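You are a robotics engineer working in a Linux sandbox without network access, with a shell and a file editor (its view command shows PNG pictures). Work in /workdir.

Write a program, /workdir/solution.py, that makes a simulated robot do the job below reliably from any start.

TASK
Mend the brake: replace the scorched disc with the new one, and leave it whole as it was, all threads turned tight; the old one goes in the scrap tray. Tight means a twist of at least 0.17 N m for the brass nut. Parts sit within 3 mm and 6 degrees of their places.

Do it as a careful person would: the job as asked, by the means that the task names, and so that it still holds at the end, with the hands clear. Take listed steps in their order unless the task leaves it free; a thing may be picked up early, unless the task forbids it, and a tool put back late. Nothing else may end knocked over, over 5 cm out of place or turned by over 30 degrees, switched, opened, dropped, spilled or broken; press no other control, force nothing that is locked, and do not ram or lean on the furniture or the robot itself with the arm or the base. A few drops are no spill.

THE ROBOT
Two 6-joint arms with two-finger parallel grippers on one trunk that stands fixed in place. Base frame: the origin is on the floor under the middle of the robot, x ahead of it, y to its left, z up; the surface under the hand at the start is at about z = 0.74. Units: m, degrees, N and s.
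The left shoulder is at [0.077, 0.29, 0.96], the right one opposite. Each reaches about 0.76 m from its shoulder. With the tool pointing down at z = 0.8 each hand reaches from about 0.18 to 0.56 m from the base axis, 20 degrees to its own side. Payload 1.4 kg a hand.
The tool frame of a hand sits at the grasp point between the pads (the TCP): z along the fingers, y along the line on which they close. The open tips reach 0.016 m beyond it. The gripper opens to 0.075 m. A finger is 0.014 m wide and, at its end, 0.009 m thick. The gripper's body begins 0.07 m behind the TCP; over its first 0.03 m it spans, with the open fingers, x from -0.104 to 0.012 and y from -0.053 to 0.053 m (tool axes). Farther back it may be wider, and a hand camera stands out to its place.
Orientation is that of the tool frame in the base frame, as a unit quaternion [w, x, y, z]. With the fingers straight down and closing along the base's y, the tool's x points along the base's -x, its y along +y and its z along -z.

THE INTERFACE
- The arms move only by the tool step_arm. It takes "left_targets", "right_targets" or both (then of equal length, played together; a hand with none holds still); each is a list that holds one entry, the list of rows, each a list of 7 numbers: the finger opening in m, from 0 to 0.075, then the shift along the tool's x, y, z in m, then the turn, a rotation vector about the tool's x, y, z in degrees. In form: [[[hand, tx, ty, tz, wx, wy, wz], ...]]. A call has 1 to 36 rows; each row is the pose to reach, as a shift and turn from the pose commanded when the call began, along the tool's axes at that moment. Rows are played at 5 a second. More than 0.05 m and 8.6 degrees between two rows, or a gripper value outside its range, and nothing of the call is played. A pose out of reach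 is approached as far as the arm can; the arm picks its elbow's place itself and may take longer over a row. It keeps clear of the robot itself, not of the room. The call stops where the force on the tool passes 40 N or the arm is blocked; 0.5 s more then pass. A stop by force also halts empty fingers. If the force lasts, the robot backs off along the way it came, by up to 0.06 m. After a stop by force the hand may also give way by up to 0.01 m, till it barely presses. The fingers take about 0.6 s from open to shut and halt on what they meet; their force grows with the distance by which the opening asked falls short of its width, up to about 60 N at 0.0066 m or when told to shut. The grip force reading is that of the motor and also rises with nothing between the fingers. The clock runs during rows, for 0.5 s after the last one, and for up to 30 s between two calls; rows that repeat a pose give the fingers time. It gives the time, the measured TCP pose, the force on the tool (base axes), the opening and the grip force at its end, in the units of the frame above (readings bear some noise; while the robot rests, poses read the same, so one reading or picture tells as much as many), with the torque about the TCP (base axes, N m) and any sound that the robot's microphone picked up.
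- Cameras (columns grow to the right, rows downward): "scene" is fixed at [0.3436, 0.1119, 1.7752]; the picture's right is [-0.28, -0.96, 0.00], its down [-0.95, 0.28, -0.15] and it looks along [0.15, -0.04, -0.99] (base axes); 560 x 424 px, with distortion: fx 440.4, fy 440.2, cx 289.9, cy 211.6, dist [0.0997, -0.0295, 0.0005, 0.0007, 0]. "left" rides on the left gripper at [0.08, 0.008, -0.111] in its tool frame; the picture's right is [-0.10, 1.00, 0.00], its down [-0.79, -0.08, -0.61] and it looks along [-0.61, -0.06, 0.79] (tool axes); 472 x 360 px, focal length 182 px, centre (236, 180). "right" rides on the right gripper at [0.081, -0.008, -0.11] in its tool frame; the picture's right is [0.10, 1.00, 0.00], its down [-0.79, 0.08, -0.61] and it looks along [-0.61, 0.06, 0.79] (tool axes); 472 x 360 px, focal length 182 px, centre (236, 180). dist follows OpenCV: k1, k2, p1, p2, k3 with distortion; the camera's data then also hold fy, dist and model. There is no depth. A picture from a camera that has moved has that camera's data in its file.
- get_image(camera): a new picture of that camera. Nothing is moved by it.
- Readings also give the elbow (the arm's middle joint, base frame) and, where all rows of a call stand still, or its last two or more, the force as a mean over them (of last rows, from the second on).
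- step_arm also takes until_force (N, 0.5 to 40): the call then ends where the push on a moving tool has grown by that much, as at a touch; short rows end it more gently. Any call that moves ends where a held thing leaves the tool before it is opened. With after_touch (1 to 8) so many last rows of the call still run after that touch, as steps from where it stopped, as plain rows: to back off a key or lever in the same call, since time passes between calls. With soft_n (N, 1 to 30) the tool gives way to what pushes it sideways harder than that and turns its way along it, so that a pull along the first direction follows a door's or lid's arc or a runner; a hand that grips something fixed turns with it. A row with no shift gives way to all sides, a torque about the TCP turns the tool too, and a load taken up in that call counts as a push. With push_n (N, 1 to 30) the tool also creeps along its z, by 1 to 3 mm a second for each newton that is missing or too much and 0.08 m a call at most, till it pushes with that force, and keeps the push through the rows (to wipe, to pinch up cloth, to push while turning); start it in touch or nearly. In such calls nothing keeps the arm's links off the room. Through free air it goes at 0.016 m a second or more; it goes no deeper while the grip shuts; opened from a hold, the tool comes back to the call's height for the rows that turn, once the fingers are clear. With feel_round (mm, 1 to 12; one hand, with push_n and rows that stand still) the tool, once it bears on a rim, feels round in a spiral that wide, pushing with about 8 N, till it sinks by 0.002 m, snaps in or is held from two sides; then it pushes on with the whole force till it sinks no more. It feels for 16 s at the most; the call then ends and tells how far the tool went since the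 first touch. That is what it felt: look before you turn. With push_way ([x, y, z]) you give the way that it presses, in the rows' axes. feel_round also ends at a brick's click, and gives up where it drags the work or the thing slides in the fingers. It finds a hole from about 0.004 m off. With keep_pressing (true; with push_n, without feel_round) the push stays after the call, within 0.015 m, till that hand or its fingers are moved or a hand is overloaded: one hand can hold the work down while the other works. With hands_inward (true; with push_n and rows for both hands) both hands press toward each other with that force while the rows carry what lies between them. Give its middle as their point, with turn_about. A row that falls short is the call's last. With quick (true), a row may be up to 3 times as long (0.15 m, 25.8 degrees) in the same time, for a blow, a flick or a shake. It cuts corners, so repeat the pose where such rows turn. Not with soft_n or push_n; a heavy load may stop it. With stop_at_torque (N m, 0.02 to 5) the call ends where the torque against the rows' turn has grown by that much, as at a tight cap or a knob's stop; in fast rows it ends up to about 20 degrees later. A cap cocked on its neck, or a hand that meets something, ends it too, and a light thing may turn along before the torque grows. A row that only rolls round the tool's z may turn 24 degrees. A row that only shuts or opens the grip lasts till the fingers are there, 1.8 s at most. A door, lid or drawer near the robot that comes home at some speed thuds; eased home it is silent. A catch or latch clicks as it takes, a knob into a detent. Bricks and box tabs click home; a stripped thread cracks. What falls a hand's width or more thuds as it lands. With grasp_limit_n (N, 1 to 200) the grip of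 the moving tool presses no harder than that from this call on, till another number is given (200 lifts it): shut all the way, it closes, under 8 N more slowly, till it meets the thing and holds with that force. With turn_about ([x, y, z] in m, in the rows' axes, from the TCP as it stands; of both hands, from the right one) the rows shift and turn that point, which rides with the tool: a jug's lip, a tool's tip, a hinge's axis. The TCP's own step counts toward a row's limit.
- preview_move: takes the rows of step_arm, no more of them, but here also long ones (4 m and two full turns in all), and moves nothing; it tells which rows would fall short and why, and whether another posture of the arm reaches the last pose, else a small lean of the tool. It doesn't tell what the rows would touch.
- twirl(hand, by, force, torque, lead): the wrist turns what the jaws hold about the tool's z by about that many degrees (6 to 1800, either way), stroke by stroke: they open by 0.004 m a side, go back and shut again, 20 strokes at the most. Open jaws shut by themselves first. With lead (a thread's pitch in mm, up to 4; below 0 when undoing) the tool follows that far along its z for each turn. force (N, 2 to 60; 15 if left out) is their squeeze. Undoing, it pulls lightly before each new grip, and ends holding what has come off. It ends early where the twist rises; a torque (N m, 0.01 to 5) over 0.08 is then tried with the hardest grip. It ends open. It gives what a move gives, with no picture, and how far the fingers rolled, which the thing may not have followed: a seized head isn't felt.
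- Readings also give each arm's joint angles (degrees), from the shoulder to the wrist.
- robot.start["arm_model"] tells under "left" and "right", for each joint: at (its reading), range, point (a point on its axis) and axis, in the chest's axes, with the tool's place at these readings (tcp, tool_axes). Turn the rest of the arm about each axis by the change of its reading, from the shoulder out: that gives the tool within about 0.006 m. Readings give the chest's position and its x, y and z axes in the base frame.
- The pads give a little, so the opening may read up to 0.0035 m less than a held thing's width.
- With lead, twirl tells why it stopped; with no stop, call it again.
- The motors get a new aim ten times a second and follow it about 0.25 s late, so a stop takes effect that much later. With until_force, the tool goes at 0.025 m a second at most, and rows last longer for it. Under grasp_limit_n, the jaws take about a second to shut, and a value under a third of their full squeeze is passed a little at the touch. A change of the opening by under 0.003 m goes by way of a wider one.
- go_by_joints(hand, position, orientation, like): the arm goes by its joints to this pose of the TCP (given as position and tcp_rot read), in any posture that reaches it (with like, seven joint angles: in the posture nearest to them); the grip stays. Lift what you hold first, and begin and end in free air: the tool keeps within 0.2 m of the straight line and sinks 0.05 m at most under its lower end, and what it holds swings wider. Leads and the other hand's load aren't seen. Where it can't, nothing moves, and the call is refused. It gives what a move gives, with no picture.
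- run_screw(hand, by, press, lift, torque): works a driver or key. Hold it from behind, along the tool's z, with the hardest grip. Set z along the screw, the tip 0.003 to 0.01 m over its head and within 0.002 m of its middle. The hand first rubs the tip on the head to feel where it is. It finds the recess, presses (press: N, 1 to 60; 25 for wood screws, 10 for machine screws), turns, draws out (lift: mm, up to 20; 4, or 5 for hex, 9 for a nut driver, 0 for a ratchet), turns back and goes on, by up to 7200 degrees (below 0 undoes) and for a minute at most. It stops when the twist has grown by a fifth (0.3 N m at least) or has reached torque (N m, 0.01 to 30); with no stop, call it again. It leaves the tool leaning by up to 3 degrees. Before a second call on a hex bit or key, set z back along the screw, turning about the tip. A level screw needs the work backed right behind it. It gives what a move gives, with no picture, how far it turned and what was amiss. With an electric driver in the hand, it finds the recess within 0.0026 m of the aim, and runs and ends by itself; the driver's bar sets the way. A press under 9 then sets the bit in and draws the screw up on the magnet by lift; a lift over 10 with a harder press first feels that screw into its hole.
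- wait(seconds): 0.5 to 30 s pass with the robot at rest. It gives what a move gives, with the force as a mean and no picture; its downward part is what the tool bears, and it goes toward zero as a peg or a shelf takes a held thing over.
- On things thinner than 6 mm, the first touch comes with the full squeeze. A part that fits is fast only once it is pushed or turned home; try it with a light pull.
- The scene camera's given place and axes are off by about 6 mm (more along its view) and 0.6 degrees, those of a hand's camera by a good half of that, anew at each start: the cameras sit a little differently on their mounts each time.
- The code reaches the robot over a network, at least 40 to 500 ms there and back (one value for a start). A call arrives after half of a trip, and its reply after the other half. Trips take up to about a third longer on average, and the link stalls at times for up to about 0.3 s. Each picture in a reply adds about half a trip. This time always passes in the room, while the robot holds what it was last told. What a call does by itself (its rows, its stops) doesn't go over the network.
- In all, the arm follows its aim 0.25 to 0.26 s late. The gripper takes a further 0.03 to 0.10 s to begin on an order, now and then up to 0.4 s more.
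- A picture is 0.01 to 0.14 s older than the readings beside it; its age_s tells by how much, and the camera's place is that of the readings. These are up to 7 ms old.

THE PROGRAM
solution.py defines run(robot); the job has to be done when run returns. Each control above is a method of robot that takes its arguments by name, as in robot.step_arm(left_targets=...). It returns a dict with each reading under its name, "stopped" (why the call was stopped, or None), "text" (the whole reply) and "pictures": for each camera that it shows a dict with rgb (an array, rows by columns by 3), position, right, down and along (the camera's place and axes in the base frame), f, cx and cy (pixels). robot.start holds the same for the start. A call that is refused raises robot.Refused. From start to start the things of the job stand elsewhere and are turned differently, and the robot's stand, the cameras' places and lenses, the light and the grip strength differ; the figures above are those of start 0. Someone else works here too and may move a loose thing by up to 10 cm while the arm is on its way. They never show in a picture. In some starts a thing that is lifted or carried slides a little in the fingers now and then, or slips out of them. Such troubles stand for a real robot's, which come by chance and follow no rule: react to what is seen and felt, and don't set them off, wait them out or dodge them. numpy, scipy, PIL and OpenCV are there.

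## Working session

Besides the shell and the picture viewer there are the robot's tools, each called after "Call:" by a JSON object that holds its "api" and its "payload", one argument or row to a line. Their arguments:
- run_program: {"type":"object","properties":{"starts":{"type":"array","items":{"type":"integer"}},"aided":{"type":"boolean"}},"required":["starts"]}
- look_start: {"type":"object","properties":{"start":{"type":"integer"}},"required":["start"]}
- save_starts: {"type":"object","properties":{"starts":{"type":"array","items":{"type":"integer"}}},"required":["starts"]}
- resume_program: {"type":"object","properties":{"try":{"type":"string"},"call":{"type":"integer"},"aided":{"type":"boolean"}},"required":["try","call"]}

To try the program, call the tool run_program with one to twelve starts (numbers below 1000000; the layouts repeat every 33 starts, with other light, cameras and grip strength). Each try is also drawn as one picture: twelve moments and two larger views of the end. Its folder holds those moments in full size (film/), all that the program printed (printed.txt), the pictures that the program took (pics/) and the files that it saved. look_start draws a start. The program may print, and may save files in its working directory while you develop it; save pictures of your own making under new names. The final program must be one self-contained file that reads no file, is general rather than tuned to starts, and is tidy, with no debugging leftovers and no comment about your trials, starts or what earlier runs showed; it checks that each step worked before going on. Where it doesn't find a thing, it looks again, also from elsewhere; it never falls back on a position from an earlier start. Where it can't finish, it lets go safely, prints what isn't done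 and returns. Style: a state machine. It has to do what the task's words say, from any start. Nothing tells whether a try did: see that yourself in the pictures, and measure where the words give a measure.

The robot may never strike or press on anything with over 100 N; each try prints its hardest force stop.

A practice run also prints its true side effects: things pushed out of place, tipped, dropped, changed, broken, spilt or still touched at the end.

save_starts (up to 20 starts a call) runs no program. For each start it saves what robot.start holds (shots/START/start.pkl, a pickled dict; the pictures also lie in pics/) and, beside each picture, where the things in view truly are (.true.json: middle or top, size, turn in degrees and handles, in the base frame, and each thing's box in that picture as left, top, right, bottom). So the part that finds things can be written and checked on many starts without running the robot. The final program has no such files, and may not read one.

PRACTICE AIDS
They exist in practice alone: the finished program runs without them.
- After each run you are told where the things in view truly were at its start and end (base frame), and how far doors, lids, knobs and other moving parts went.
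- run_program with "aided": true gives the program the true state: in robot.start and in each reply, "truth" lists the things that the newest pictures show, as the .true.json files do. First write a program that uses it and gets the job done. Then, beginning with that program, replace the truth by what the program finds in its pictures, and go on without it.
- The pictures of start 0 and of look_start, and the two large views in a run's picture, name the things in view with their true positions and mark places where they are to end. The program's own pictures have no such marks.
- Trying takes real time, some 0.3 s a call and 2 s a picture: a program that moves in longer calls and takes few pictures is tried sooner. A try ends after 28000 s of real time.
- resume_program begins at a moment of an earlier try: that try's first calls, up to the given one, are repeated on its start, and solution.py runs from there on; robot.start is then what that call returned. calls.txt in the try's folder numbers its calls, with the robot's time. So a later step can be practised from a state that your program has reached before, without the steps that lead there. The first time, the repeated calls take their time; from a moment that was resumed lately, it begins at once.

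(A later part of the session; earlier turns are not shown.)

```bash
cd /workdir && ls && wc -l src/*.py && cat src/a_head.py src/b_vision.py
```

```text
__pycache__
dev
old
pics
runs
shots
solution.py
src
start0
   94 src/a_head.py
  226 src/b_vision.py
  247 src/c_arm.py
   84 src/d_parts.py
  138 src/e_bench.py
  276 src/f_hand.py
  145 src/g_nuts.py
  179 src/h_job.py
 1389 total
"""Mend the joint brake: swap the scorched disc for the new one and close the brake again.

The hand cameras are the measuring tools. Things are spotted by their colour and measured by fitting
their outlines; the same outlines calibrate the arms. A state machine picks each step from where the
parts are, so a step that goes wrong is cleared up and then taken again.
"""
import itertools
from collections import Counter
from dataclasses import dataclass

import cv2
import numpy as np
from scipy.optimize import least_squares
from scipy.spatial.transform import Rotation

UP = np.array([0.0, 0.0, 1.0])
TABLE = 0.74


class Trouble(Exception):
    """A step that could not be brought to its end."""


def turn(vector):
    """Rotation matrix of a rotation vector in degrees."""
    return Rotation.from_rotvec(np.asarray(vector, float), degrees=True).as_matrix()


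def turn_of(matrix):
    """Rotation vector, in degrees, of a rotation matrix."""
    return Rotation.from_matrix(matrix).as_rotvec(degrees=True)


def heading(degrees):
    return np.array([np.cos(np.radians(degrees)), np.sin(np.radians(degrees)), 0.0])


def bearing(vector):
    return float(np.degrees(np.arctan2(vector[1], vector[0])))


def wrap(degrees, period=360.0):
    return (degrees + period / 2) % period - period / 2


def norm(vector):
    return float(np.linalg.norm(vector))


def apart(a, b):
    """The distance between two points, seen from above."""
    return norm(a[:2] - b[:2])


def at_height(point, z):
    return np.array([point[0], point[1], z])


class Pose:
    """A place p and axes r (as columns)."""

    def __init__(self, p=(0, 0, 0), r=np.eye(3)):
        self.p, self.r = np.array(p, float), np.array(r, float)

    def __matmul__(self, other):
        return Pose(self.p + self.r @ other.p, self.r @ other.r)

    def inverse(self):
        return Pose(-self.r.T @ self.p, self.r.T)

    def apply(self, points):
        return np.asarray(points) @ self.r.T + self.p

    def shifted(self, shift):
        return Pose(self.p + shift, self.r)

    def nudged(self, step, pivot=None):
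        """Turned by step[3:] (degrees) about the pivot, then shifted by step[:3]."""
        pivot, r = self.p if pivot is None else pivot, turn(step[3:])
        return Pose(pivot + r @ (self.p - pivot) + step[:3], r @ self.r)

    def step_to(self, other):
        return np.r_[other.p - self.p, turn_of(other.r @ self.r.T)]

    def yaw(self):
        return bearing(self.r[:, 1]) - 90

    def tilt(self):
        return float(np.degrees(np.arccos(np.clip(self.r[2, 2], -1, 1))))


def standing(point, yaw=0.0, tilt=0.0):
    """The pose of a thing at the point; its top leans back against its yaw by the tilt."""
    return Pose(point, turn(UP * yaw) @ turn([0, -tilt, 0]))


# ---------------------------------------------------------------- seeing

FINGER = np.array([[7, 15.9, -35], [7, 11.7, -25], [7, 7.4, -15], [7, 5.7, -8], [7, 4.3, 0], [7, 2.9, 8],
                   [7, 1.5, 14.3], [7, 0, 14.3], [-5, 0, 14.3], [-12, 0, 7], [-20, 0, -3.2],
                   [-35, 0, -27.3], [-50, 0, -48.2]]) / 1000
CELL = 0.002
GRID = np.stack(np.broadcast_arrays(np.arange(0.18, 0.82, CELL)[:, None], np.arange(-0.46, 0.56, CELL), 0.0), -1)


def picture_pose(picture):
    return Pose(picture["position"], turn(turn_of(np.array([picture[k] for k in ("right", "down", "along")]).T)))


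class Shape:
    """Edges (points with tangents) and the upright solid cylinders (x, y, radius, foot, top) of a thing."""

    def __init__(self, points=np.zeros((0, 3)), tangents=np.zeros((0, 3)), solids=(), walls=()):
        self.points, self.tangents, self.solids, self.walls = points, tangents, list(solids), list(walls)

    def __add__(self, other):
        return Shape(np.vstack([self.points, other.points]), np.vstack([self.tangents, other.tangents]),
                     self.solids + other.solids, self.walls + other.walls)

    def shifted(self, shift):
        step = np.array([shift[0], shift[1], 0, shift[2], shift[2]])
        return Shape(self.points + shift, self.tangents, [s + step for s in self.solids],
                     [w + step for w in self.walls])

    def hides(self, points, eye):
        """Which of the points lie behind this thing's solids."""
        ray, hidden = eye - points, np.zeros(len(points), bool)
        a, rise = (ray[:, :2] ** 2).sum(1) + 1e-12, np.where(np.abs(ray[:, 2]) < 1e-9, 1e-9, ray[:, 2])
        for x, y, radius, foot, top in self.solids:
            out = points[:, :2] - [x, y]
            b = (out * ray[:, :2]).sum(1)
            k = b * b - a * ((out * out).sum(1) - (radius - 3e-4) ** 2)
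            root = np.sqrt(np.maximum(k, 0))
            u, v = (foot + 2e-4 - points[:, 2]) / rise, (top - 2e-4 - points[:, 2]) / rise
            enter = np.maximum(np.maximum((-b - root) / a, np.minimum(u, v)), 0)
            leave = np.minimum(np.minimum((-b + root) / a, np.maximum(u, v)), 1)
            hidden |= (k > 0) & (leave > enter)
        return hidden

    def outline(self, eye):
        """The edges seen from the eye, with the walls' silhouettes."""
        points, tangents = [self.points], [self.tangents]
        for x, y, radius, foot, top in self.walls:
            out, heights = eye - [x, y, eye[2]], np.arange(foot + 0.001, top, 0.0018)[:, None] * UP
            half = np.degrees(np.arccos(min(radius / max(norm(out), 1e-6), 1)))
            for way in (-1, 1):
                points.append([x, y, 0] + radius * heading(bearing(out) + way * half) + heights)
                tangents.append(UP + 0 * heights)
        points, tangents = np.vstack(points), np.vstack(tangents)
        seen = ~self.hides(points, eye)
        return points[seen], tangents[seen]


def ring(radius, z, gap=0.002):
    angles = np.linspace(0, 2 * np.pi, max(12, int(2 * np.pi * radius / gap)), endpoint=False)
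    c, s = np.cos(angles), np.sin(angles)
    return Shape(np.c_[radius * c, radius * s, 0 * c + z], np.c_[-s, c, 0 * c])


def solid(radius, foot, top, wall=False):
    cylinder = np.array([0, 0, radius, foot, top])
    return Shape(solids=[cylinder], walls=[cylinder] if wall else [])


def polyline(corners, gap=0.002):
    shape = Shape()
    for a, b in zip(corners[:-1], corners[1:]):
        count = max(2, int(norm(b - a) / gap))
        shape += Shape(a + (np.arange(count)[:, None] + 0.5) / count * (b - a),
                       np.tile((b - a) / norm(b - a), (count, 1)))
    return shape


def finger_outlines(opening):
    finger = FINGER + [0, opening / 2, 0]
    return finger, finger * [1, -1, 1]


def share_within(plan, known, inner, outer):
    """For each cell of a plan, the share of the known cells in a ring round it that are set."""
    steps = np.arange(-int(outer / CELL), int(outer / CELL) + 1) * CELL
    distance = np.hypot(steps[:, None], steps)
    kernel = np.float32((distance >= inner) & (distance <= outer))
    total, count = (cv2.filter2D(layer, -1, kernel / kernel.sum()) for layer in (plan * known, known))
    return total / np.maximum(count, 0.45)


class View:
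    """A hand camera's picture, with the camera's pose."""

    def __init__(self, picture, pose):
        self.pose, self.focal = pose, picture["f"]
        self.centre = np.array([picture["cx"], picture["cy"]]) - 0.5
        self.lab = cv2.cvtColor(picture["rgb"].astype(np.float32) / 255, cv2.COLOR_RGB2Lab)
        self.smooth = cv2.GaussianBlur(self.lab * np.float32([1, 1.5, 1.5]), (0, 0), 0.6)
        self.covered = np.zeros(self.lab.shape[:2], np.uint8)

    def project(self, points, camera=None):
        camera = self.pose if camera is None else camera
        local = (points - camera.p) @ camera.r
        return local[..., :2] / np.maximum(local[..., 2:], 1e-3) * self.focal + self.centre

    def cover(self, pixels, margin):
        """Leave out the polygon with these corners."""
        corners = [np.round(pixels).astype(np.int32)]
        cv2.fillPoly(self.covered, corners, 1)
        cv2.polylines(self.covered, corners, True, 1, 2 * margin)

    def cover_gripper(self, mount, opening):
        """Leave out the pixels that the hand's own fingers and body fill."""
        for finger in finger_outlines(opening):
            root = finger[0] + np.array([0, np.sign(finger[0, 1]) * 0.012, -0.02])
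            self.cover(self.project(np.vstack([root, finger, [0.007, finger[-1, 1], -0.07]]), mount), 2)
        self.covered[int(self.project(np.array([0.007, 0, -0.056]), mount)[1]) - 2:] = 1

    def cover_thing(self, shape, pose):
        self.cover(cv2.convexHull(np.float32(self.project(pose.apply(shape.points))))[:, 0], 2)

    def paints(self):
        """Masks of the colours on the bench, judged against the blue table and the grey gripper."""
        lab = cv2.GaussianBlur(self.lab, (0, 0), 1.0)
        light, tint = lab[..., 0], lab[..., 1:] / (lab[..., :1] + 16)
        lit = tint[(light > 30) & (self.covered == 0)]
        table = np.median(lit[lit[:, 1] <= np.percentile(lit[:, 1], 25)], 0)
        contrast = np.clip(norm(table - np.median(tint[-85:-15, 195:275], (0, 1))), 0.055, 0.11)
        red, yellow = np.moveaxis((tint - table) / contrast, -1, 0)
        blue = (np.hypot(red, yellow) < 0.65) & (light > 20)
        busy = np.sqrt((np.square(np.gradient(lab, axis=(0, 1)))).sum((0, 3))) / (light + 16)
        plain = blue & (busy < 0.011 + 2 * np.median(busy[blue]))
        return {"table": plain, "any": ~plain,
                "yellow": (yellow > 2.6) & (red > -0.15 * yellow) & (red < 0.5 * yellow) & (light > 22),
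                "green": (yellow > 1.8) & (red < -0.2 * yellow),
                "red": (red > 2.8) & (red > 0.7 * yellow)}

    def from_above(self, z, *masks):
        """The masks laid out on the grid at the height z, and last the cells that this view shows."""
        pixels = np.float32(self.project(GRID + UP * z))
        near = np.linalg.norm(GRID + UP * z - self.pose.p, axis=2) < 3.2 * (self.pose.p[2] - z)
        return [cv2.remap(np.float32(mask), pixels, None, cv2.INTER_LINEAR) * near
                for mask in (*masks, self.covered == 0)]

    def spots(self, paint, radius, height):
        """Places, best first, where a patch of that paint and size stands with bare table round it."""
        paints, blur = self.paints(), 0.006 + 0.6 * height
        patch, table, known = self.from_above(TABLE + height / 2, paints[paint], paints["table"])
        score = (share_within(patch, known, 0, radius)
                 * share_within(table, known, radius + blur, radius + blur + 0.014))
        places = []
        while score.max() > 0.33 and len(places) < 5:
            distance = np.linalg.norm(GRID - GRID.reshape(-1, 3)[score.argmax()], axis=2)
            peak = (distance < radius + blur) & (score > 0.9 * score.max())
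            places.append(at_height(GRID[peak].mean(0), TABLE))
            score[distance < 1.5 * radius + blur] = 0
        return places

    def shows(self, pixels):
        height, width = self.covered.shape
        u, v = np.round(pixels[..., 0]).astype(int), np.round(pixels[..., 1]).astype(int)
        inside = (u > 2) & (u < width - 3) & (v > 2) & (v < height - 3)
        return inside & (self.covered[v.clip(0, height - 1), u.clip(0, width - 1)] == 0)

    def edges(self, pixels, normals, reach):
        """For each pixel, the offset along its normal of the likeliest edge, and that edge's strength (0 to 1)."""
        along, across = np.arange(-reach - 0.75, reach + 0.76, 0.25), normals[:, ::-1] * [-1, 1]
        profile = 0
        for side in (-0.8, 0, 0.8):
            grid = (pixels[:, None] + along[:, None] * normals[:, None] + side * across[:, None]).astype(np.float32)
            profile = profile + cv2.remap(self.smooth, grid, None, cv2.INTER_CUBIC, borderMode=cv2.BORDER_REPLICATE)
        slope, along = np.linalg.norm(profile[:, 4:] - profile[:, :-4], axis=2) / 3, along[2:-2]
        a, b, c = slope[:, :-2], slope[:, 1:-1], slope[:, 2:]
        score = ((b >= c) & (b > a)) * b / (b + 4) * np.exp(-0.5 * (along[1:-1] / (0.8 * reach)) ** 2)
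        best = np.arange(len(pixels)), score.argmax(1)
        a, b, c = a[best], b[best], c[best]
        offset = along[1:-1][best[1]] + 0.25 * np.clip(0.5 * (a - c) / np.minimum(a - 2 * b + c, -1e-6), -1, 1)
        return offset, (score[best] > 0) * b * b / (b * b + 16)

    def visible(self, shape, camera):
        """A shape's edge points in sight, with their pixels and normals."""
        points, tangents = shape.outline(camera.p)
        pixels = self.project(points, camera)
        keep = self.shows(pixels)
        points, pixels = points[keep], pixels[keep]
        way = self.project(points + 1e-4 * tangents[keep], camera) - pixels
        return points, pixels, way[:, ::-1] * [1, -1] / (np.linalg.norm(way, axis=1)[:, None] + 1e-12)

    def fit(self, shape, guess, spread, pivot, reaches=(6, 5, 4, 3, 2, 1.5, 1.5)):
        """Fit a shape's pose to the edges; spread is the guess's doubt (mm, then degrees about the pivot).

        Returns the share of its outline that lies on edges, and the pose.
        """
        spread, x, pose = np.array(spread) * [0.001, 0.001, 0.001, 1, 1, 1], np.zeros(6), guess
        tiny = np.r_[1e-5, 1e-5, 1e-5, 0.01, 0.01, 0.01]
        for reach in reaches:
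            points, pixels, normals = self.visible(shape, pose.inverse() @ self.pose)
            if len(points) < max(12, 0.15 * len(shape.points)):
                return 0.0, pose
            offset, strength = self.edges(pixels, normals, reach)
            moved = [self.project(guess.nudged(x + step, pivot).apply(points)) for step in np.diag(tiny)]
            slopes = np.stack([((m - pixels) * normals).sum(1) for m in moved], 1) * (spread / tiny)
            step = np.zeros(6)
            for scale in (0.6, 0.35, 0.2, 0.2, 0.2):
                miss = offset - slopes @ step
                weight = strength / (1 + (miss / (scale * reach)) ** 2) / max(0.8, 0.5 * reach) ** 2
                step = np.linalg.solve(slopes.T @ (slopes * weight[:, None]) + np.eye(6),
                                       slopes.T @ (weight * offset) - x / spread)
            x = x + step * spread
            pose = guess.nudged(x, pivot)
        return float(np.mean(strength * np.exp(-0.5 * ((offset - slopes @ step) / 0.5) ** 2))), pose

    def best_fit(self, shape, guesses, spread, lift):
        """The best of the fits from these guesses, each pivoting that far above its foot."""
        return max((self.fit(shape, guess, spread, guess.p + UP * lift) for guess in guesses),
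                   key=lambda fit: fit[0], default=(0.0, None))


def fit_mount(picture, mount, opening):
    """The camera's true pose on the hand, from the fingers' outline in its picture."""
    fingers = sum((polyline(finger) for finger in finger_outlines(opening)), Shape())
    hand = View(picture, mount).fit(fingers, Pose(), [2.5] * 3 + [0.25] * 3, mount.p, (9, 8, 6, 5, 4, 3, 2, 1.5))[1]
    return hand.inverse() @ mount
```

```bash
cd /workdir && cat src/c_arm.py src/d_parts.py src/e_bench.py
```

```text
# ---------------------------------------------------------------- the arms

FINGERTIP = np.array([0.0, 0.0, 0.016])


def pinch(point, yaw, pitch):
    """The tool pose with the fingers on both sides of the point and their lowest corners level with it.

    They close level and across the yaw, and point down, leaning toward the yaw by the pitch.
    """
    axes, slope = standing(point, yaw, pitch).r @ np.diag([-1.0, 1.0, -1.0]), abs(np.sin(np.radians(pitch)))
    along = min(0.007, 0.0029 / max(slope, 1e-6))
    return Pose(point + UP * along * slope - axes @ (FINGERTIP + [np.sign(pitch) * (0.007 - along), 0, 0]), axes)


class Link:
    """The robot and its newest readings."""

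    def __init__(self, robot):
        self.robot, self.readings, self.text = robot, robot.start, ""

    def call(self, name, **arguments):
        reply = getattr(self.robot, name)(**arguments)
        if "left_position" in reply:
            self.readings, self.text = reply, reply["text"].lower()
        return reply


class Arm:
    """One arm: its kinematics, its calibration, and moves that make up for the joints' friction."""

    JOINTS = [0, 1, 3, 4, 5, 6]
    FRICTION = np.array([0.3, 1.12, 0.85, 0.72, 0.57, 0.53])
    STIFFNESS = np.array([80.0, 80.0, 80.0, 10.0, 10.0, 10.0])
    SLOWNESS = np.array([0, 0, 0, 0.9, 0.9, 0.9])
    PLAY = np.array([0.14, 0.0, 0.0, 0.0, 0.0, 0.0])

    def __init__(self, link, side):
        start, model = link.robot.start, link.robot.start["arm_model"][side]
        chest = Pose(start["chest position"], np.array(start["chest axes"]).T)
        self.link, self.side = link, side
        self.zero = np.array(model["at"])[self.JOINTS]
        self.limits = np.array(model["range"])[self.JOINTS]
        self.points = chest.apply(np.array(model["point"])[self.JOINTS])
        self.axes = np.array(model["axis"])[self.JOINTS] @ chest.r.T
        self.axes /= np.linalg.norm(self.axes, axis=1)[:, None]
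        self.home = chest @ Pose(model["tcp"], turn(turn_of(np.array(model["tool_axes"]).T)))
        self.offsets, self.sag, self.calibrated = np.zeros(6), 0.0, False
        self.play, self.slack = self.PLAY.copy(), np.zeros(6)
        self.opening = 0.075
        self.q = self.read()
        self.command, self.doubt = self.q.copy(), np.full(6, 0.2 ** 2)
        picture = start["pictures"][side]
        mount = self.chain(self.q).inverse() @ picture_pose(picture)
        self.mount = fit_mount(picture, mount, self.width())

    def chain(self, q, jacobian=False):
        """The tool's pose at joint angles q, as the motors would read it."""
        r, t, axes, points = np.eye(3), np.zeros(3), [], []
        for axis, point, step in zip(self.axes, self.points, turn(self.axes * (q - self.zero)[:, None])):
            axes.append(r @ axis)
            points.append(r @ point + t)
            t, r = t + r @ (point - step @ point), r @ step
        pose = Pose(t, r) @ self.home
        if not jacobian:
            return pose
        return pose, np.vstack([np.radians(np.cross(axes, pose.p - points)).T, np.transpose(axes)])

    def reading(self, name):
        return np.array(self.link.readings[f"{self.side}_{name}"])

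    def width(self):
        return float(self.reading("opening"))

    def read(self):
        """Joint angles, sharpened by the finer reading of the tool's place."""
        q = self.reading("joint angles")[self.JOINTS]
        pose, jacobian = self.chain(q, True)
        j, miss = jacobian[:3], self.reading("position") - pose.p
        return q + j.T @ np.linalg.solve(j @ j.T + np.eye(3) * 2.5e-5, miss)

    def tool(self):
        """Where the tool truly is."""
        return self.chain(self.q + self.offsets - self.slack * self.play).shifted(-UP * self.sag)

    def azimuth(self, point):
        return bearing(point - self.points[0])

    def radius(self, point):
        return apart(point, self.points[0])

    def look(self):
        picture = self.link.call("get_image", camera=self.side)["pictures"][self.side]
        view = View(picture, self.tool() @ self.mount)
        view.cover_gripper(self.mount, self.width())
        return view

    def solve(self, goal, seed):
        """Joint angles that bring the tool truly to the goal, or None."""
        q, goal = seed + self.offsets, goal.shifted(UP * self.sag)
        scale = np.array([1, 1, 1, 0.003, 0.003, 0.003])
        for _ in range(40):
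            pose, jacobian = self.chain(q, True)
            miss, jacobian = pose.step_to(goal) * scale, jacobian * scale[:, None]
            if norm(miss) < 2e-5:
                q = q - self.offsets
                inside = np.all(q > self.limits[:, 0] + 1) and np.all(q < self.limits[:, 1] - 1)
                return q if inside else None
            step = np.linalg.solve(jacobian.T @ jacobian + 1e-9 * np.eye(6), jacobian.T @ miss)
            q += step / max(1.0, np.abs(step).max() / 15)
            q[2] = max(q[2], 20.0)
        return None

    def reaches(self, goal, elbow=40.0):
        """Whether the goal can be had with a bent elbow and room to spare in every joint."""
        q = self.solve(goal, np.array([self.azimuth(goal.p) * self.axes[0][2], 40.0, 70.0, 50.0, 90.0, 0.0]))
        return q is not None and q[2] > elbow and bool(np.all(np.abs(q - self.limits.mean(1))
                                                              < np.ptp(self.limits, axis=1) / 2 - 6))

    def path(self, poses):
        """Joint angles for a run of true poses."""
        q, run = self.q, []
        for pose in poses:
            q = self.solve(pose, q)
            if q is None:
                raise Trouble(f"the {self.side} arm does not reach {np.round(pose.p, 3)}")
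            run.append(q)
        return run

    def lead(self, run, force=None):
        """Commands for a run of joint angles: each joint is led by its friction, its play and the force wanted."""
        link, slack, commands = self.q - self.slack * self.play, self.slack.copy(), []
        lag = np.clip(self.command - self.q, -self.FRICTION, self.FRICTION)
        for goal in run:
            way = np.where(np.abs(goal - link) > 0.04, np.sign(goal - link), 0.0)
            link = np.where(way != 0, goal, link)
            slack = np.where(way != 0, way, slack)
            lag = np.where(way != 0, way * self.FRICTION, lag)
            commands.append(link + slack * self.play + lag + self.strain(goal, force))
        return list(commands + np.diff(np.array(run + run[-1:]), axis=0) * self.SLOWNESS)

    def strain(self, q, force):
        """How far the joints' aims must lie beyond q for the tool to push with that force."""
        if force is None:
            return 0.0
        return np.degrees(np.degrees(self.chain(q, True)[1][:3]).T @ force / self.STIFFNESS)

    def send(self, commands, opening, free=True, **options):
        """Play joint commands as rows; returns why the arm was stopped, or None."""
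        limit, steps = np.array([0.047, 8.2]) * (2.5 if options.get("quick") else 1), []
        for before, command in zip([self.command] + commands, commands):
            step = self.chain(before).step_to(self.chain(command))
            parts = int(np.ceil(max(norm(step[:3]) / limit[0], norm(step[3:]) / limit[1], 1e-6)))
            steps += [before + (command - before) * k / parts for k in range(1, parts + 1)]
        self.opening, stopped = opening, None
        while steps and not stopped:
            part, steps = steps[:36], steps[36:]
            origin = self.chain(self.command).inverse()
            rows = [[float(v) for v in (opening, *row.p, *turn_of(row.r))]
                    for row in (origin @ self.chain(command) for command in part)]
            stopped = self.link.call("step_arm", **{self.side + "_targets": [rows]}, **options)["stopped"]
            if not stopped and "out of reach" in self.link.text:
                stopped = "out of reach"
            self.track(part, free and not steps, stopped)
        return stopped

    def track(self, commands, free, stopped):
        """Keep account of the joints' aims and of the side on which their play lies."""
        expected, travel = self.q, np.zeros(6)
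        for command in commands:
            step = np.clip(expected, command - self.FRICTION, command + self.FRICTION) - expected
            self.slack = np.clip(self.slack + step / np.maximum(self.play, 0.05), -1, 1)
            travel = np.where(step * travel < 0, 0, travel) + step
            expected = expected + step
        self.q, self.command, self.doubt = self.read(), commands[-1], self.doubt + 0.06 ** 2
        if stopped:
            self.command, self.doubt = self.q.copy(), self.doubt + 0.7 ** 2
        elif free and np.all(np.abs(self.q - expected) < 0.5 * self.FRICTION + 0.35 + 3 * np.sqrt(self.doubt)):
            gain = (np.abs(travel) > 0.8) * self.doubt / (self.doubt + 0.25 ** 2)
            self.doubt = self.doubt * (1 - gain)
            lag = self.command + gain * (self.q - expected) - self.q
            self.command = self.q + np.clip(lag, -1.7 * self.FRICTION, 1.7 * self.FRICTION)
        elif free:
            self.doubt = self.doubt + 0.3 ** 2

    def facing(self, pose):
        """The yaw of a tool pose, counted so that the wrist never has to pass its stop."""
        return self.azimuth(pose.p) + wrap(pose.yaw() - self.azimuth(pose.p))

    def line(self, start, goal, pace):
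        """Poses on the straight way to the goal."""
        swing = UP * (self.facing(goal) - self.facing(start))
        lean = turn_of(turn(-swing) @ goal.r @ start.r.T)
        count = int(np.ceil(max(norm(goal.p - start.p) / pace, np.hypot(norm(swing), norm(lean)) / 7.0, 1e-6)))
        return [Pose(start.p + share * (goal.p - start.p), turn(share * swing) @ turn(share * lean) @ start.r)
                for share in np.arange(1, count + 1) / count]

    def follow(self, poses, opening=None, settle=3, force=None, **options):
        """Go along the poses, one to a row; a new opening is made first. Returns whether a twist stopped it."""
        commands = self.lead(self.path(poses), force)
        first = [] if opening in (None, self.opening) else [self.command]
        options.setdefault("free", force is None)
        stopped = self.send(first + commands + commands[-1:] * settle, opening if first else self.opening, **options)
        if stopped and not ("stop_at_torque" in options and "torque" in stopped):
            raise Trouble(f"the {self.side} arm was stopped: {stopped}")
        return bool(stopped)

    def move(self, *goals, pace=0.025, **options):
        """Go through the goals on straight lines."""
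        poses = [self.tool()]
        for goal in goals:
            poses += self.line(poses[-1], goal, pace)
        return self.follow(poses[1:], **options)

    def trim(self, goal, tolerance, tries=3):
        """Correct small errors in free air, where heights count half; returns the error that is left."""
        for left in range(tries, -1, -1):
            error = norm((self.tool().p - goal.p) * [1, 1, 0.5])
            if error < tolerance or not left:
                return error
            self.move(goal, settle=2)

    def grip(self, opening, force=None):
        """Open or shut the fingers where they are; returns their width."""
        self.send([self.command], opening, free=False, **({} if force is None else {"grasp_limit_n": force}))
        return self.width()

    def calibrate(self, sightings, thing):
        """Fit the joints' offsets to sightings (joints, slack, tool pose in its frame) of one standing thing.

        Returns that thing's pose and the sightings' mean miss in standard deviations.
        """
        spread = np.r_[0.3, 1.5, 1.5, 5, 4, 5, 0.03, 0.06, 1, 1, 100]
        noise = np.r_[0.0008, 0.0008, 0.0008, 0.25, 0.25, 0.25]
        prior = np.r_[np.zeros(7), self.PLAY[0], thing.p[:2], thing.yaw()]

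        def misses(x):
            thing = standing([x[8], x[9], TABLE + x[6]], x[10])
            return np.concatenate([self.chain(q + x[:6] - slack * np.r_[x[7], self.PLAY[1:]]).step_to(thing @ tool)
                                   / noise for q, slack, tool in sightings])

        x = least_squares(lambda x: np.r_[misses(x), (x - prior) / spread], prior, x_scale=spread,
                          loss="soft_l1", f_scale=2).x
        self.offsets, self.sag, self.play[0] = x[:6], x[6], np.clip(x[7], 0.05, 0.3)
        return standing([x[8], x[9], TABLE], x[10]), float(np.abs(misses(x)).mean())


# ---------------------------------------------------------------- the things (heights from each one's underside)

STUDS = [0.039 * heading(120 * k) for k in range(3)]
BOSS_TOP, THREAD_LENGTH, THREAD_PITCH, TRAY_FLOOR, LYING_TILT = 0.057, 0.006, 0.001, 0.004, 71.0


def hexagon(flats, z):
    return polyline([flats / np.sqrt(3) * heading(30 + 60 * k) + UP * z for k in range(7)], 0.0015)


def rounded_square(half, corner, z):
    points = [(half - corner) * np.sqrt(2) * heading(45 + 90 * k) + corner * heading(90 * k + angle) + UP * z
              for k in range(4) for angle in (0, 45, 90)]
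    return polyline(points + points[:1], 0.003)


def at_studs(shape):
    return sum((shape.shifted(stud) for stud in STUDS), Shape())


BODY = (solid(0.048, 0, 0.024, True) + solid(0.047, 0.024, 0.03) + ring(0.048, 0, 0.004) + ring(0.047, 0.03, 0.003)
        + at_studs(solid(0.005, 0.03, 0.039, True) + solid(0.003, 0.039, 0.053, True) + ring(0.005, 0.03)
                   + ring(0.003, 0.053)))
PLATE = (solid(0.047, 0, 0.006) + solid(0.02, 0.006, 0.018) + ring(0.047, 0.006, 0.003) + ring(0.047, 0, 0.004)
         + ring(0.02, 0.018, 0.003) + at_studs(ring(0.0029, 0.006)))
NUT = (solid(0.012, 0.014, 0.026, True) + solid(0.007, 0, 0.014, True) + ring(0.012, 0.026) + ring(0.0033, 0.026)
       + ring(0.007, 0))
COLLAR = solid(0.013, 0, 0.01, True) + ring(0.013, 0.01) + ring(0.013, 0)
DISC = solid(0.028, 0, 0.009) + ring(0.028, 0.009) + ring(0.028, 0) + hexagon(0.0166, 0.009)
TRAY = solid(0.055, 0, 0.027) + rounded_square(0.055, 0.01, 0.028) + rounded_square(0.055, 0.01, 0)


@dataclass(eq=False)
class Thing:
    """Something on the bench. Symmetry is the turn after which it looks the same, or 0 if it is round."""

    name: str
    shape: Shape
    paint: str
    radius: float
    height: float
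    symmetry: int
    pose: Pose = None
    lying: bool = False
    astray: bool = False

    def resting(self, point=None, turned=0.0):
        """Its pose set straight: a guess for the next fit."""
        point = self.pose.p if point is None else point
        return standing(point, turned + (self.pose.yaw() if self.pose else 0), LYING_TILT * self.lying)

    def turns(self):
        return range(-self.symmetry // 2, self.symmetry // 2, 15) if self.symmetry else [0]


@dataclass(eq=False)
class Part(Thing):
    """A part of the brake, gripped across its width with the fingertips at the height grip_at.

    Its seat is in the brake's frame; it meets its guide at the height entry over that, and sits at rise.
    While it is in a hand, gripped is its pose there as it was taken, and held its pose there as last seen.
    """

    width: float = 0.0
    grip_at: float = 0.0
    squeeze: float = 0.0
    seat: np.ndarray = None
    entry: float = 0.0
    fitted: bool = True
    rise: float = 0.0
    tight: bool = True
    gripped: Pose = None
    held: Pose = None

    @property
    def opening(self):
        return min(self.width + 0.02, 0.071)

    def tool_for(self, point, yaw):
        """The tool pose, facing that yaw, that has this part standing at the point as it is held."""
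        tool = self.held.inverse()
        return standing(point, yaw - tool.yaw()) @ tool


class Bench:
    """What is known of the things on the bench, and the looking that keeps it true."""

    GOOD, FAIR = 0.45, 0.33

    def __init__(self):
        def disc(name, paint, fitted):
            return Part(name, DISC, paint, 0.028, 0.009, 60, width=0.056, grip_at=0.0017, squeeze=40,
                        seat=UP * 0.03, entry=0.009, fitted=fitted)

        self.brake = Thing("brake", BODY, "any", 0.048, 0.071, 120)
        self.tray = Thing("scrap tray", TRAY, "yellow", 0.06, 0.028, 90)
        self.old_disc, self.new_disc = disc("scorched disc", "any", True), disc("new disc", "green", False)
        self.collar = Part("collar", COLLAR, "red", 0.013, 0.01, 0, width=0.026, grip_at=0.0025, squeeze=50,
                           seat=UP * 0.039, entry=0.01)
        self.plate = Part("end plate", PLATE, "any", 0.047, 0.018, 120, width=0.04, grip_at=0.008, squeeze=55,
                          seat=UP * 0.039, entry=0.014)
        self.nuts = [Part("nut", NUT, "yellow", 0.012, 0.026, 0, width=0.024, grip_at=0.0135, squeeze=35,
                          seat=stud + UP * 0.045, entry=0.008) for stud in STUDS[::-1]]
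        self.parts = [self.old_disc, self.new_disc, self.collar, self.plate, *self.nuts]
        self.things = [self.brake, self.tray, *self.parts]
        self.brake.astray = self.tray.astray = self.new_disc.astray = True
        self.bare = np.zeros(GRID.shape[:2], bool)

    def shape(self, thing):
        if thing is not self.brake:
            return thing.shape
        return sum((part.shape.shifted(part.seat + UP * part.rise) for part in self.parts if part.fitted), BODY)

    def top(self, thing):
        return max(solid[4] for solid in self.shape(thing).solids)

    def seat(self, part, rise=0.0):
        return self.brake.pose.apply(part.seat + UP * rise)

    def place(self, part):
        return self.seat(part, part.rise) if part.fitted else part.pose.p

    def others(self, thing):
        """The other things known to stand on the table."""
        loose = [part for part in self.parts if not (part.fitted or part.held)]
        return [other for other in (self.brake, self.tray, *loose) if not other.astray and other is not thing]

    def scrapped(self):
        disc = self.old_disc
        return not (disc.fitted or disc.held or disc.astray) and apart(disc.pose.p, self.tray.pose.p) < 0.04

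    def spots(self, view, thing):
        """Places in the view where the thing may stand, apart from those that other things take."""
        return [spot for spot in view.spots(thing.paint, 0.85 * thing.radius, 0.8 * self.top(thing))
                if all(apart(spot, other.pose.p) > 0.8 * other.radius + 0.4 * thing.radius
                       for other in self.others(thing))]

    def see(self, view, thing, doubt=4.0):
        """Measure a thing near its last place, or else wherever the view shows it; False if it doesn't."""
        shape, spread = self.shape(thing), [doubt, doubt, 1.2, 0.5, 0.5, 0.75 * doubt if thing.symmetry else 0.01]
        last, top = thing.pose.p, self.top(thing)
        if abs(last[2] - TABLE) < 0.004:
            last = at_height(last, (last[2] + TABLE) / 2)
        turns = [0] if thing is self.brake else thing.turns()
        quality, pose = view.best_fit(shape, [thing.resting(last, turned) for turned in turns], spread, top)
        if quality < self.GOOD:
            places = [last] + [at_height(spot, last[2]) for spot in self.spots(view, thing)
                               if apart(spot, last) < 0.15][:2]
            guesses = [thing.resting(place, turned) for place in places for turned in thing.turns()]
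            rough = view.best_fit(shape, guesses, [10, 10, 1.2, 0.5, 0.5, 8 if thing.symmetry else 0.01], top)[1]
            second = view.best_fit(shape, [standing(at_height(rough.p, last[2]), rough.yaw(),
                                                    LYING_TILT * thing.lying)], spread, top)
            if second[0] > quality + 0.04:
                quality, pose = second
        if quality > self.FAIR:
            thing.pose = pose
        return quality > self.FAIR

    def discover(self, view, thing):
        """Look for a thing anywhere on the table in this view."""
        quality, pose = max((self.rough_fit(view, thing, spot) for spot in self.spots(view, thing)),
                            key=lambda fit: fit[0], default=(0.0, None))
        if quality > self.GOOD:
            ray = pose.p - view.pose.p
            thing.pose, thing.astray = standing(pose.p + ray * (TABLE - pose.p[2]) / ray[2], pose.yaw()), False
        return quality > self.GOOD

    def rough_fit(self, view, thing, spot):
        """Fit a thing that stands somewhere near the spot, with little trust in the camera's pose."""
        shape, top, spread = self.shape(thing), self.top(thing), [8, 8, 8, 2.5, 2.5, 8 if thing.symmetry else 0.01]
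        ahead = 0.15 * thing.radius * heading(bearing(spot - view.pose.p))
        guesses = [standing(spot + way * ahead, turned) for way in (-1, 0, 1) for turned in thing.turns()]
        return view.best_fit(shape, [view.best_fit(shape, guesses, spread, top)[1]], spread, top)

    def sits(self, view, part, rises):
        """How well the view shows a part over its seat at one of these heights, that height, and its tilt."""
        slack = (0.4, 0.01) if part in self.nuts else (1.0, 2.5)
        guesses = [self.brake.pose @ Pose(part.seat + UP * rise) for rise in rises]
        quality, pose = view.best_fit(part.shape, guesses, [slack[0], slack[0], 2, slack[1], slack[1], 0.01], 0)
        pose = self.brake.pose.inverse() @ pose
        return quality, pose.p[2] - part.seat[2], pose.tilt()

    def note_bare_table(self, view, near=None):
        """Enter what the view shows in the map of the bare table, all of it or just round a point."""
        table, known = view.from_above(TABLE, view.paints()["table"])
        if near is not None:
            known *= np.linalg.norm(GRID - at_height(near, 0), axis=2) < 0.07
        self.bare = np.where(known > 0.99, table > 0.5, self.bare)

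    def room(self, part):
        """For each cell, how much room there is to spare for setting the part down there."""
        bare = cv2.medianBlur(np.uint8(self.bare), 5)
        room = cv2.distanceTransform(np.pad(bare, 1), cv2.DIST_L2, 5)[1:-1, 1:-1] * CELL - 0.012
        for other in self.others(part):
            clearance = other.radius + (0.048 if other is self.brake else 0.028)
            room = np.minimum(room, np.linalg.norm(GRID - at_height(other.pose.p, 0), axis=2) - clearance)
        return room - part.radius

    def free_spot(self, part, near, arms):
        """The bare place nearest to the given one that these arms reach with ease."""
        cost = np.linalg.norm(GRID - at_height(near, 0), axis=2) + 10.0 * (self.room(part) < 0.004)
        for arm in arms:
            radius = np.linalg.norm(GRID - at_height(arm.points[0], 0), axis=2)
            cost += 10.0 * ((radius < 0.29) | (radius > 0.555)) + np.maximum(radius - 0.5, 0)
        if cost.min() > 0.3:
            raise Trouble(f"there is no free place for the {part.name}")
        return at_height(GRID.reshape(-1, 3)[cost.argmin()], TABLE)

    def hand_is_clear(self, arm, tool, part):
        """Whether the open hand, with its camera, touches nothing else when it stands round the part."""
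        corners = np.array(list(itertools.product((-1, 1), repeat=3)))
        bulk = tool.apply(np.vstack([arm.mount.p + [0.005, 0, -0.008] + 0.014 * corners,
                                     [[x, y, -0.07] for x in (-0.104, -0.046, 0.012) for y in (-0.053, 0, 0.053)]]))
        points = np.vstack([bulk, tool.apply(np.vstack(finger_outlines(part.opening)))])
        for other in self.others(part):
            under = apart(tool.apply(FINGERTIP), other.pose.p) < other.radius
            inside = np.linalg.norm(points[:, :2] - other.pose.p[:2], axis=1) < 1.1 * other.radius + 0.004
            if not under and np.any(points[inside, 2] < TABLE + self.top(other) + 0.005):
                return False
        return bulk[:, 2].min() > TABLE + 0.006
```

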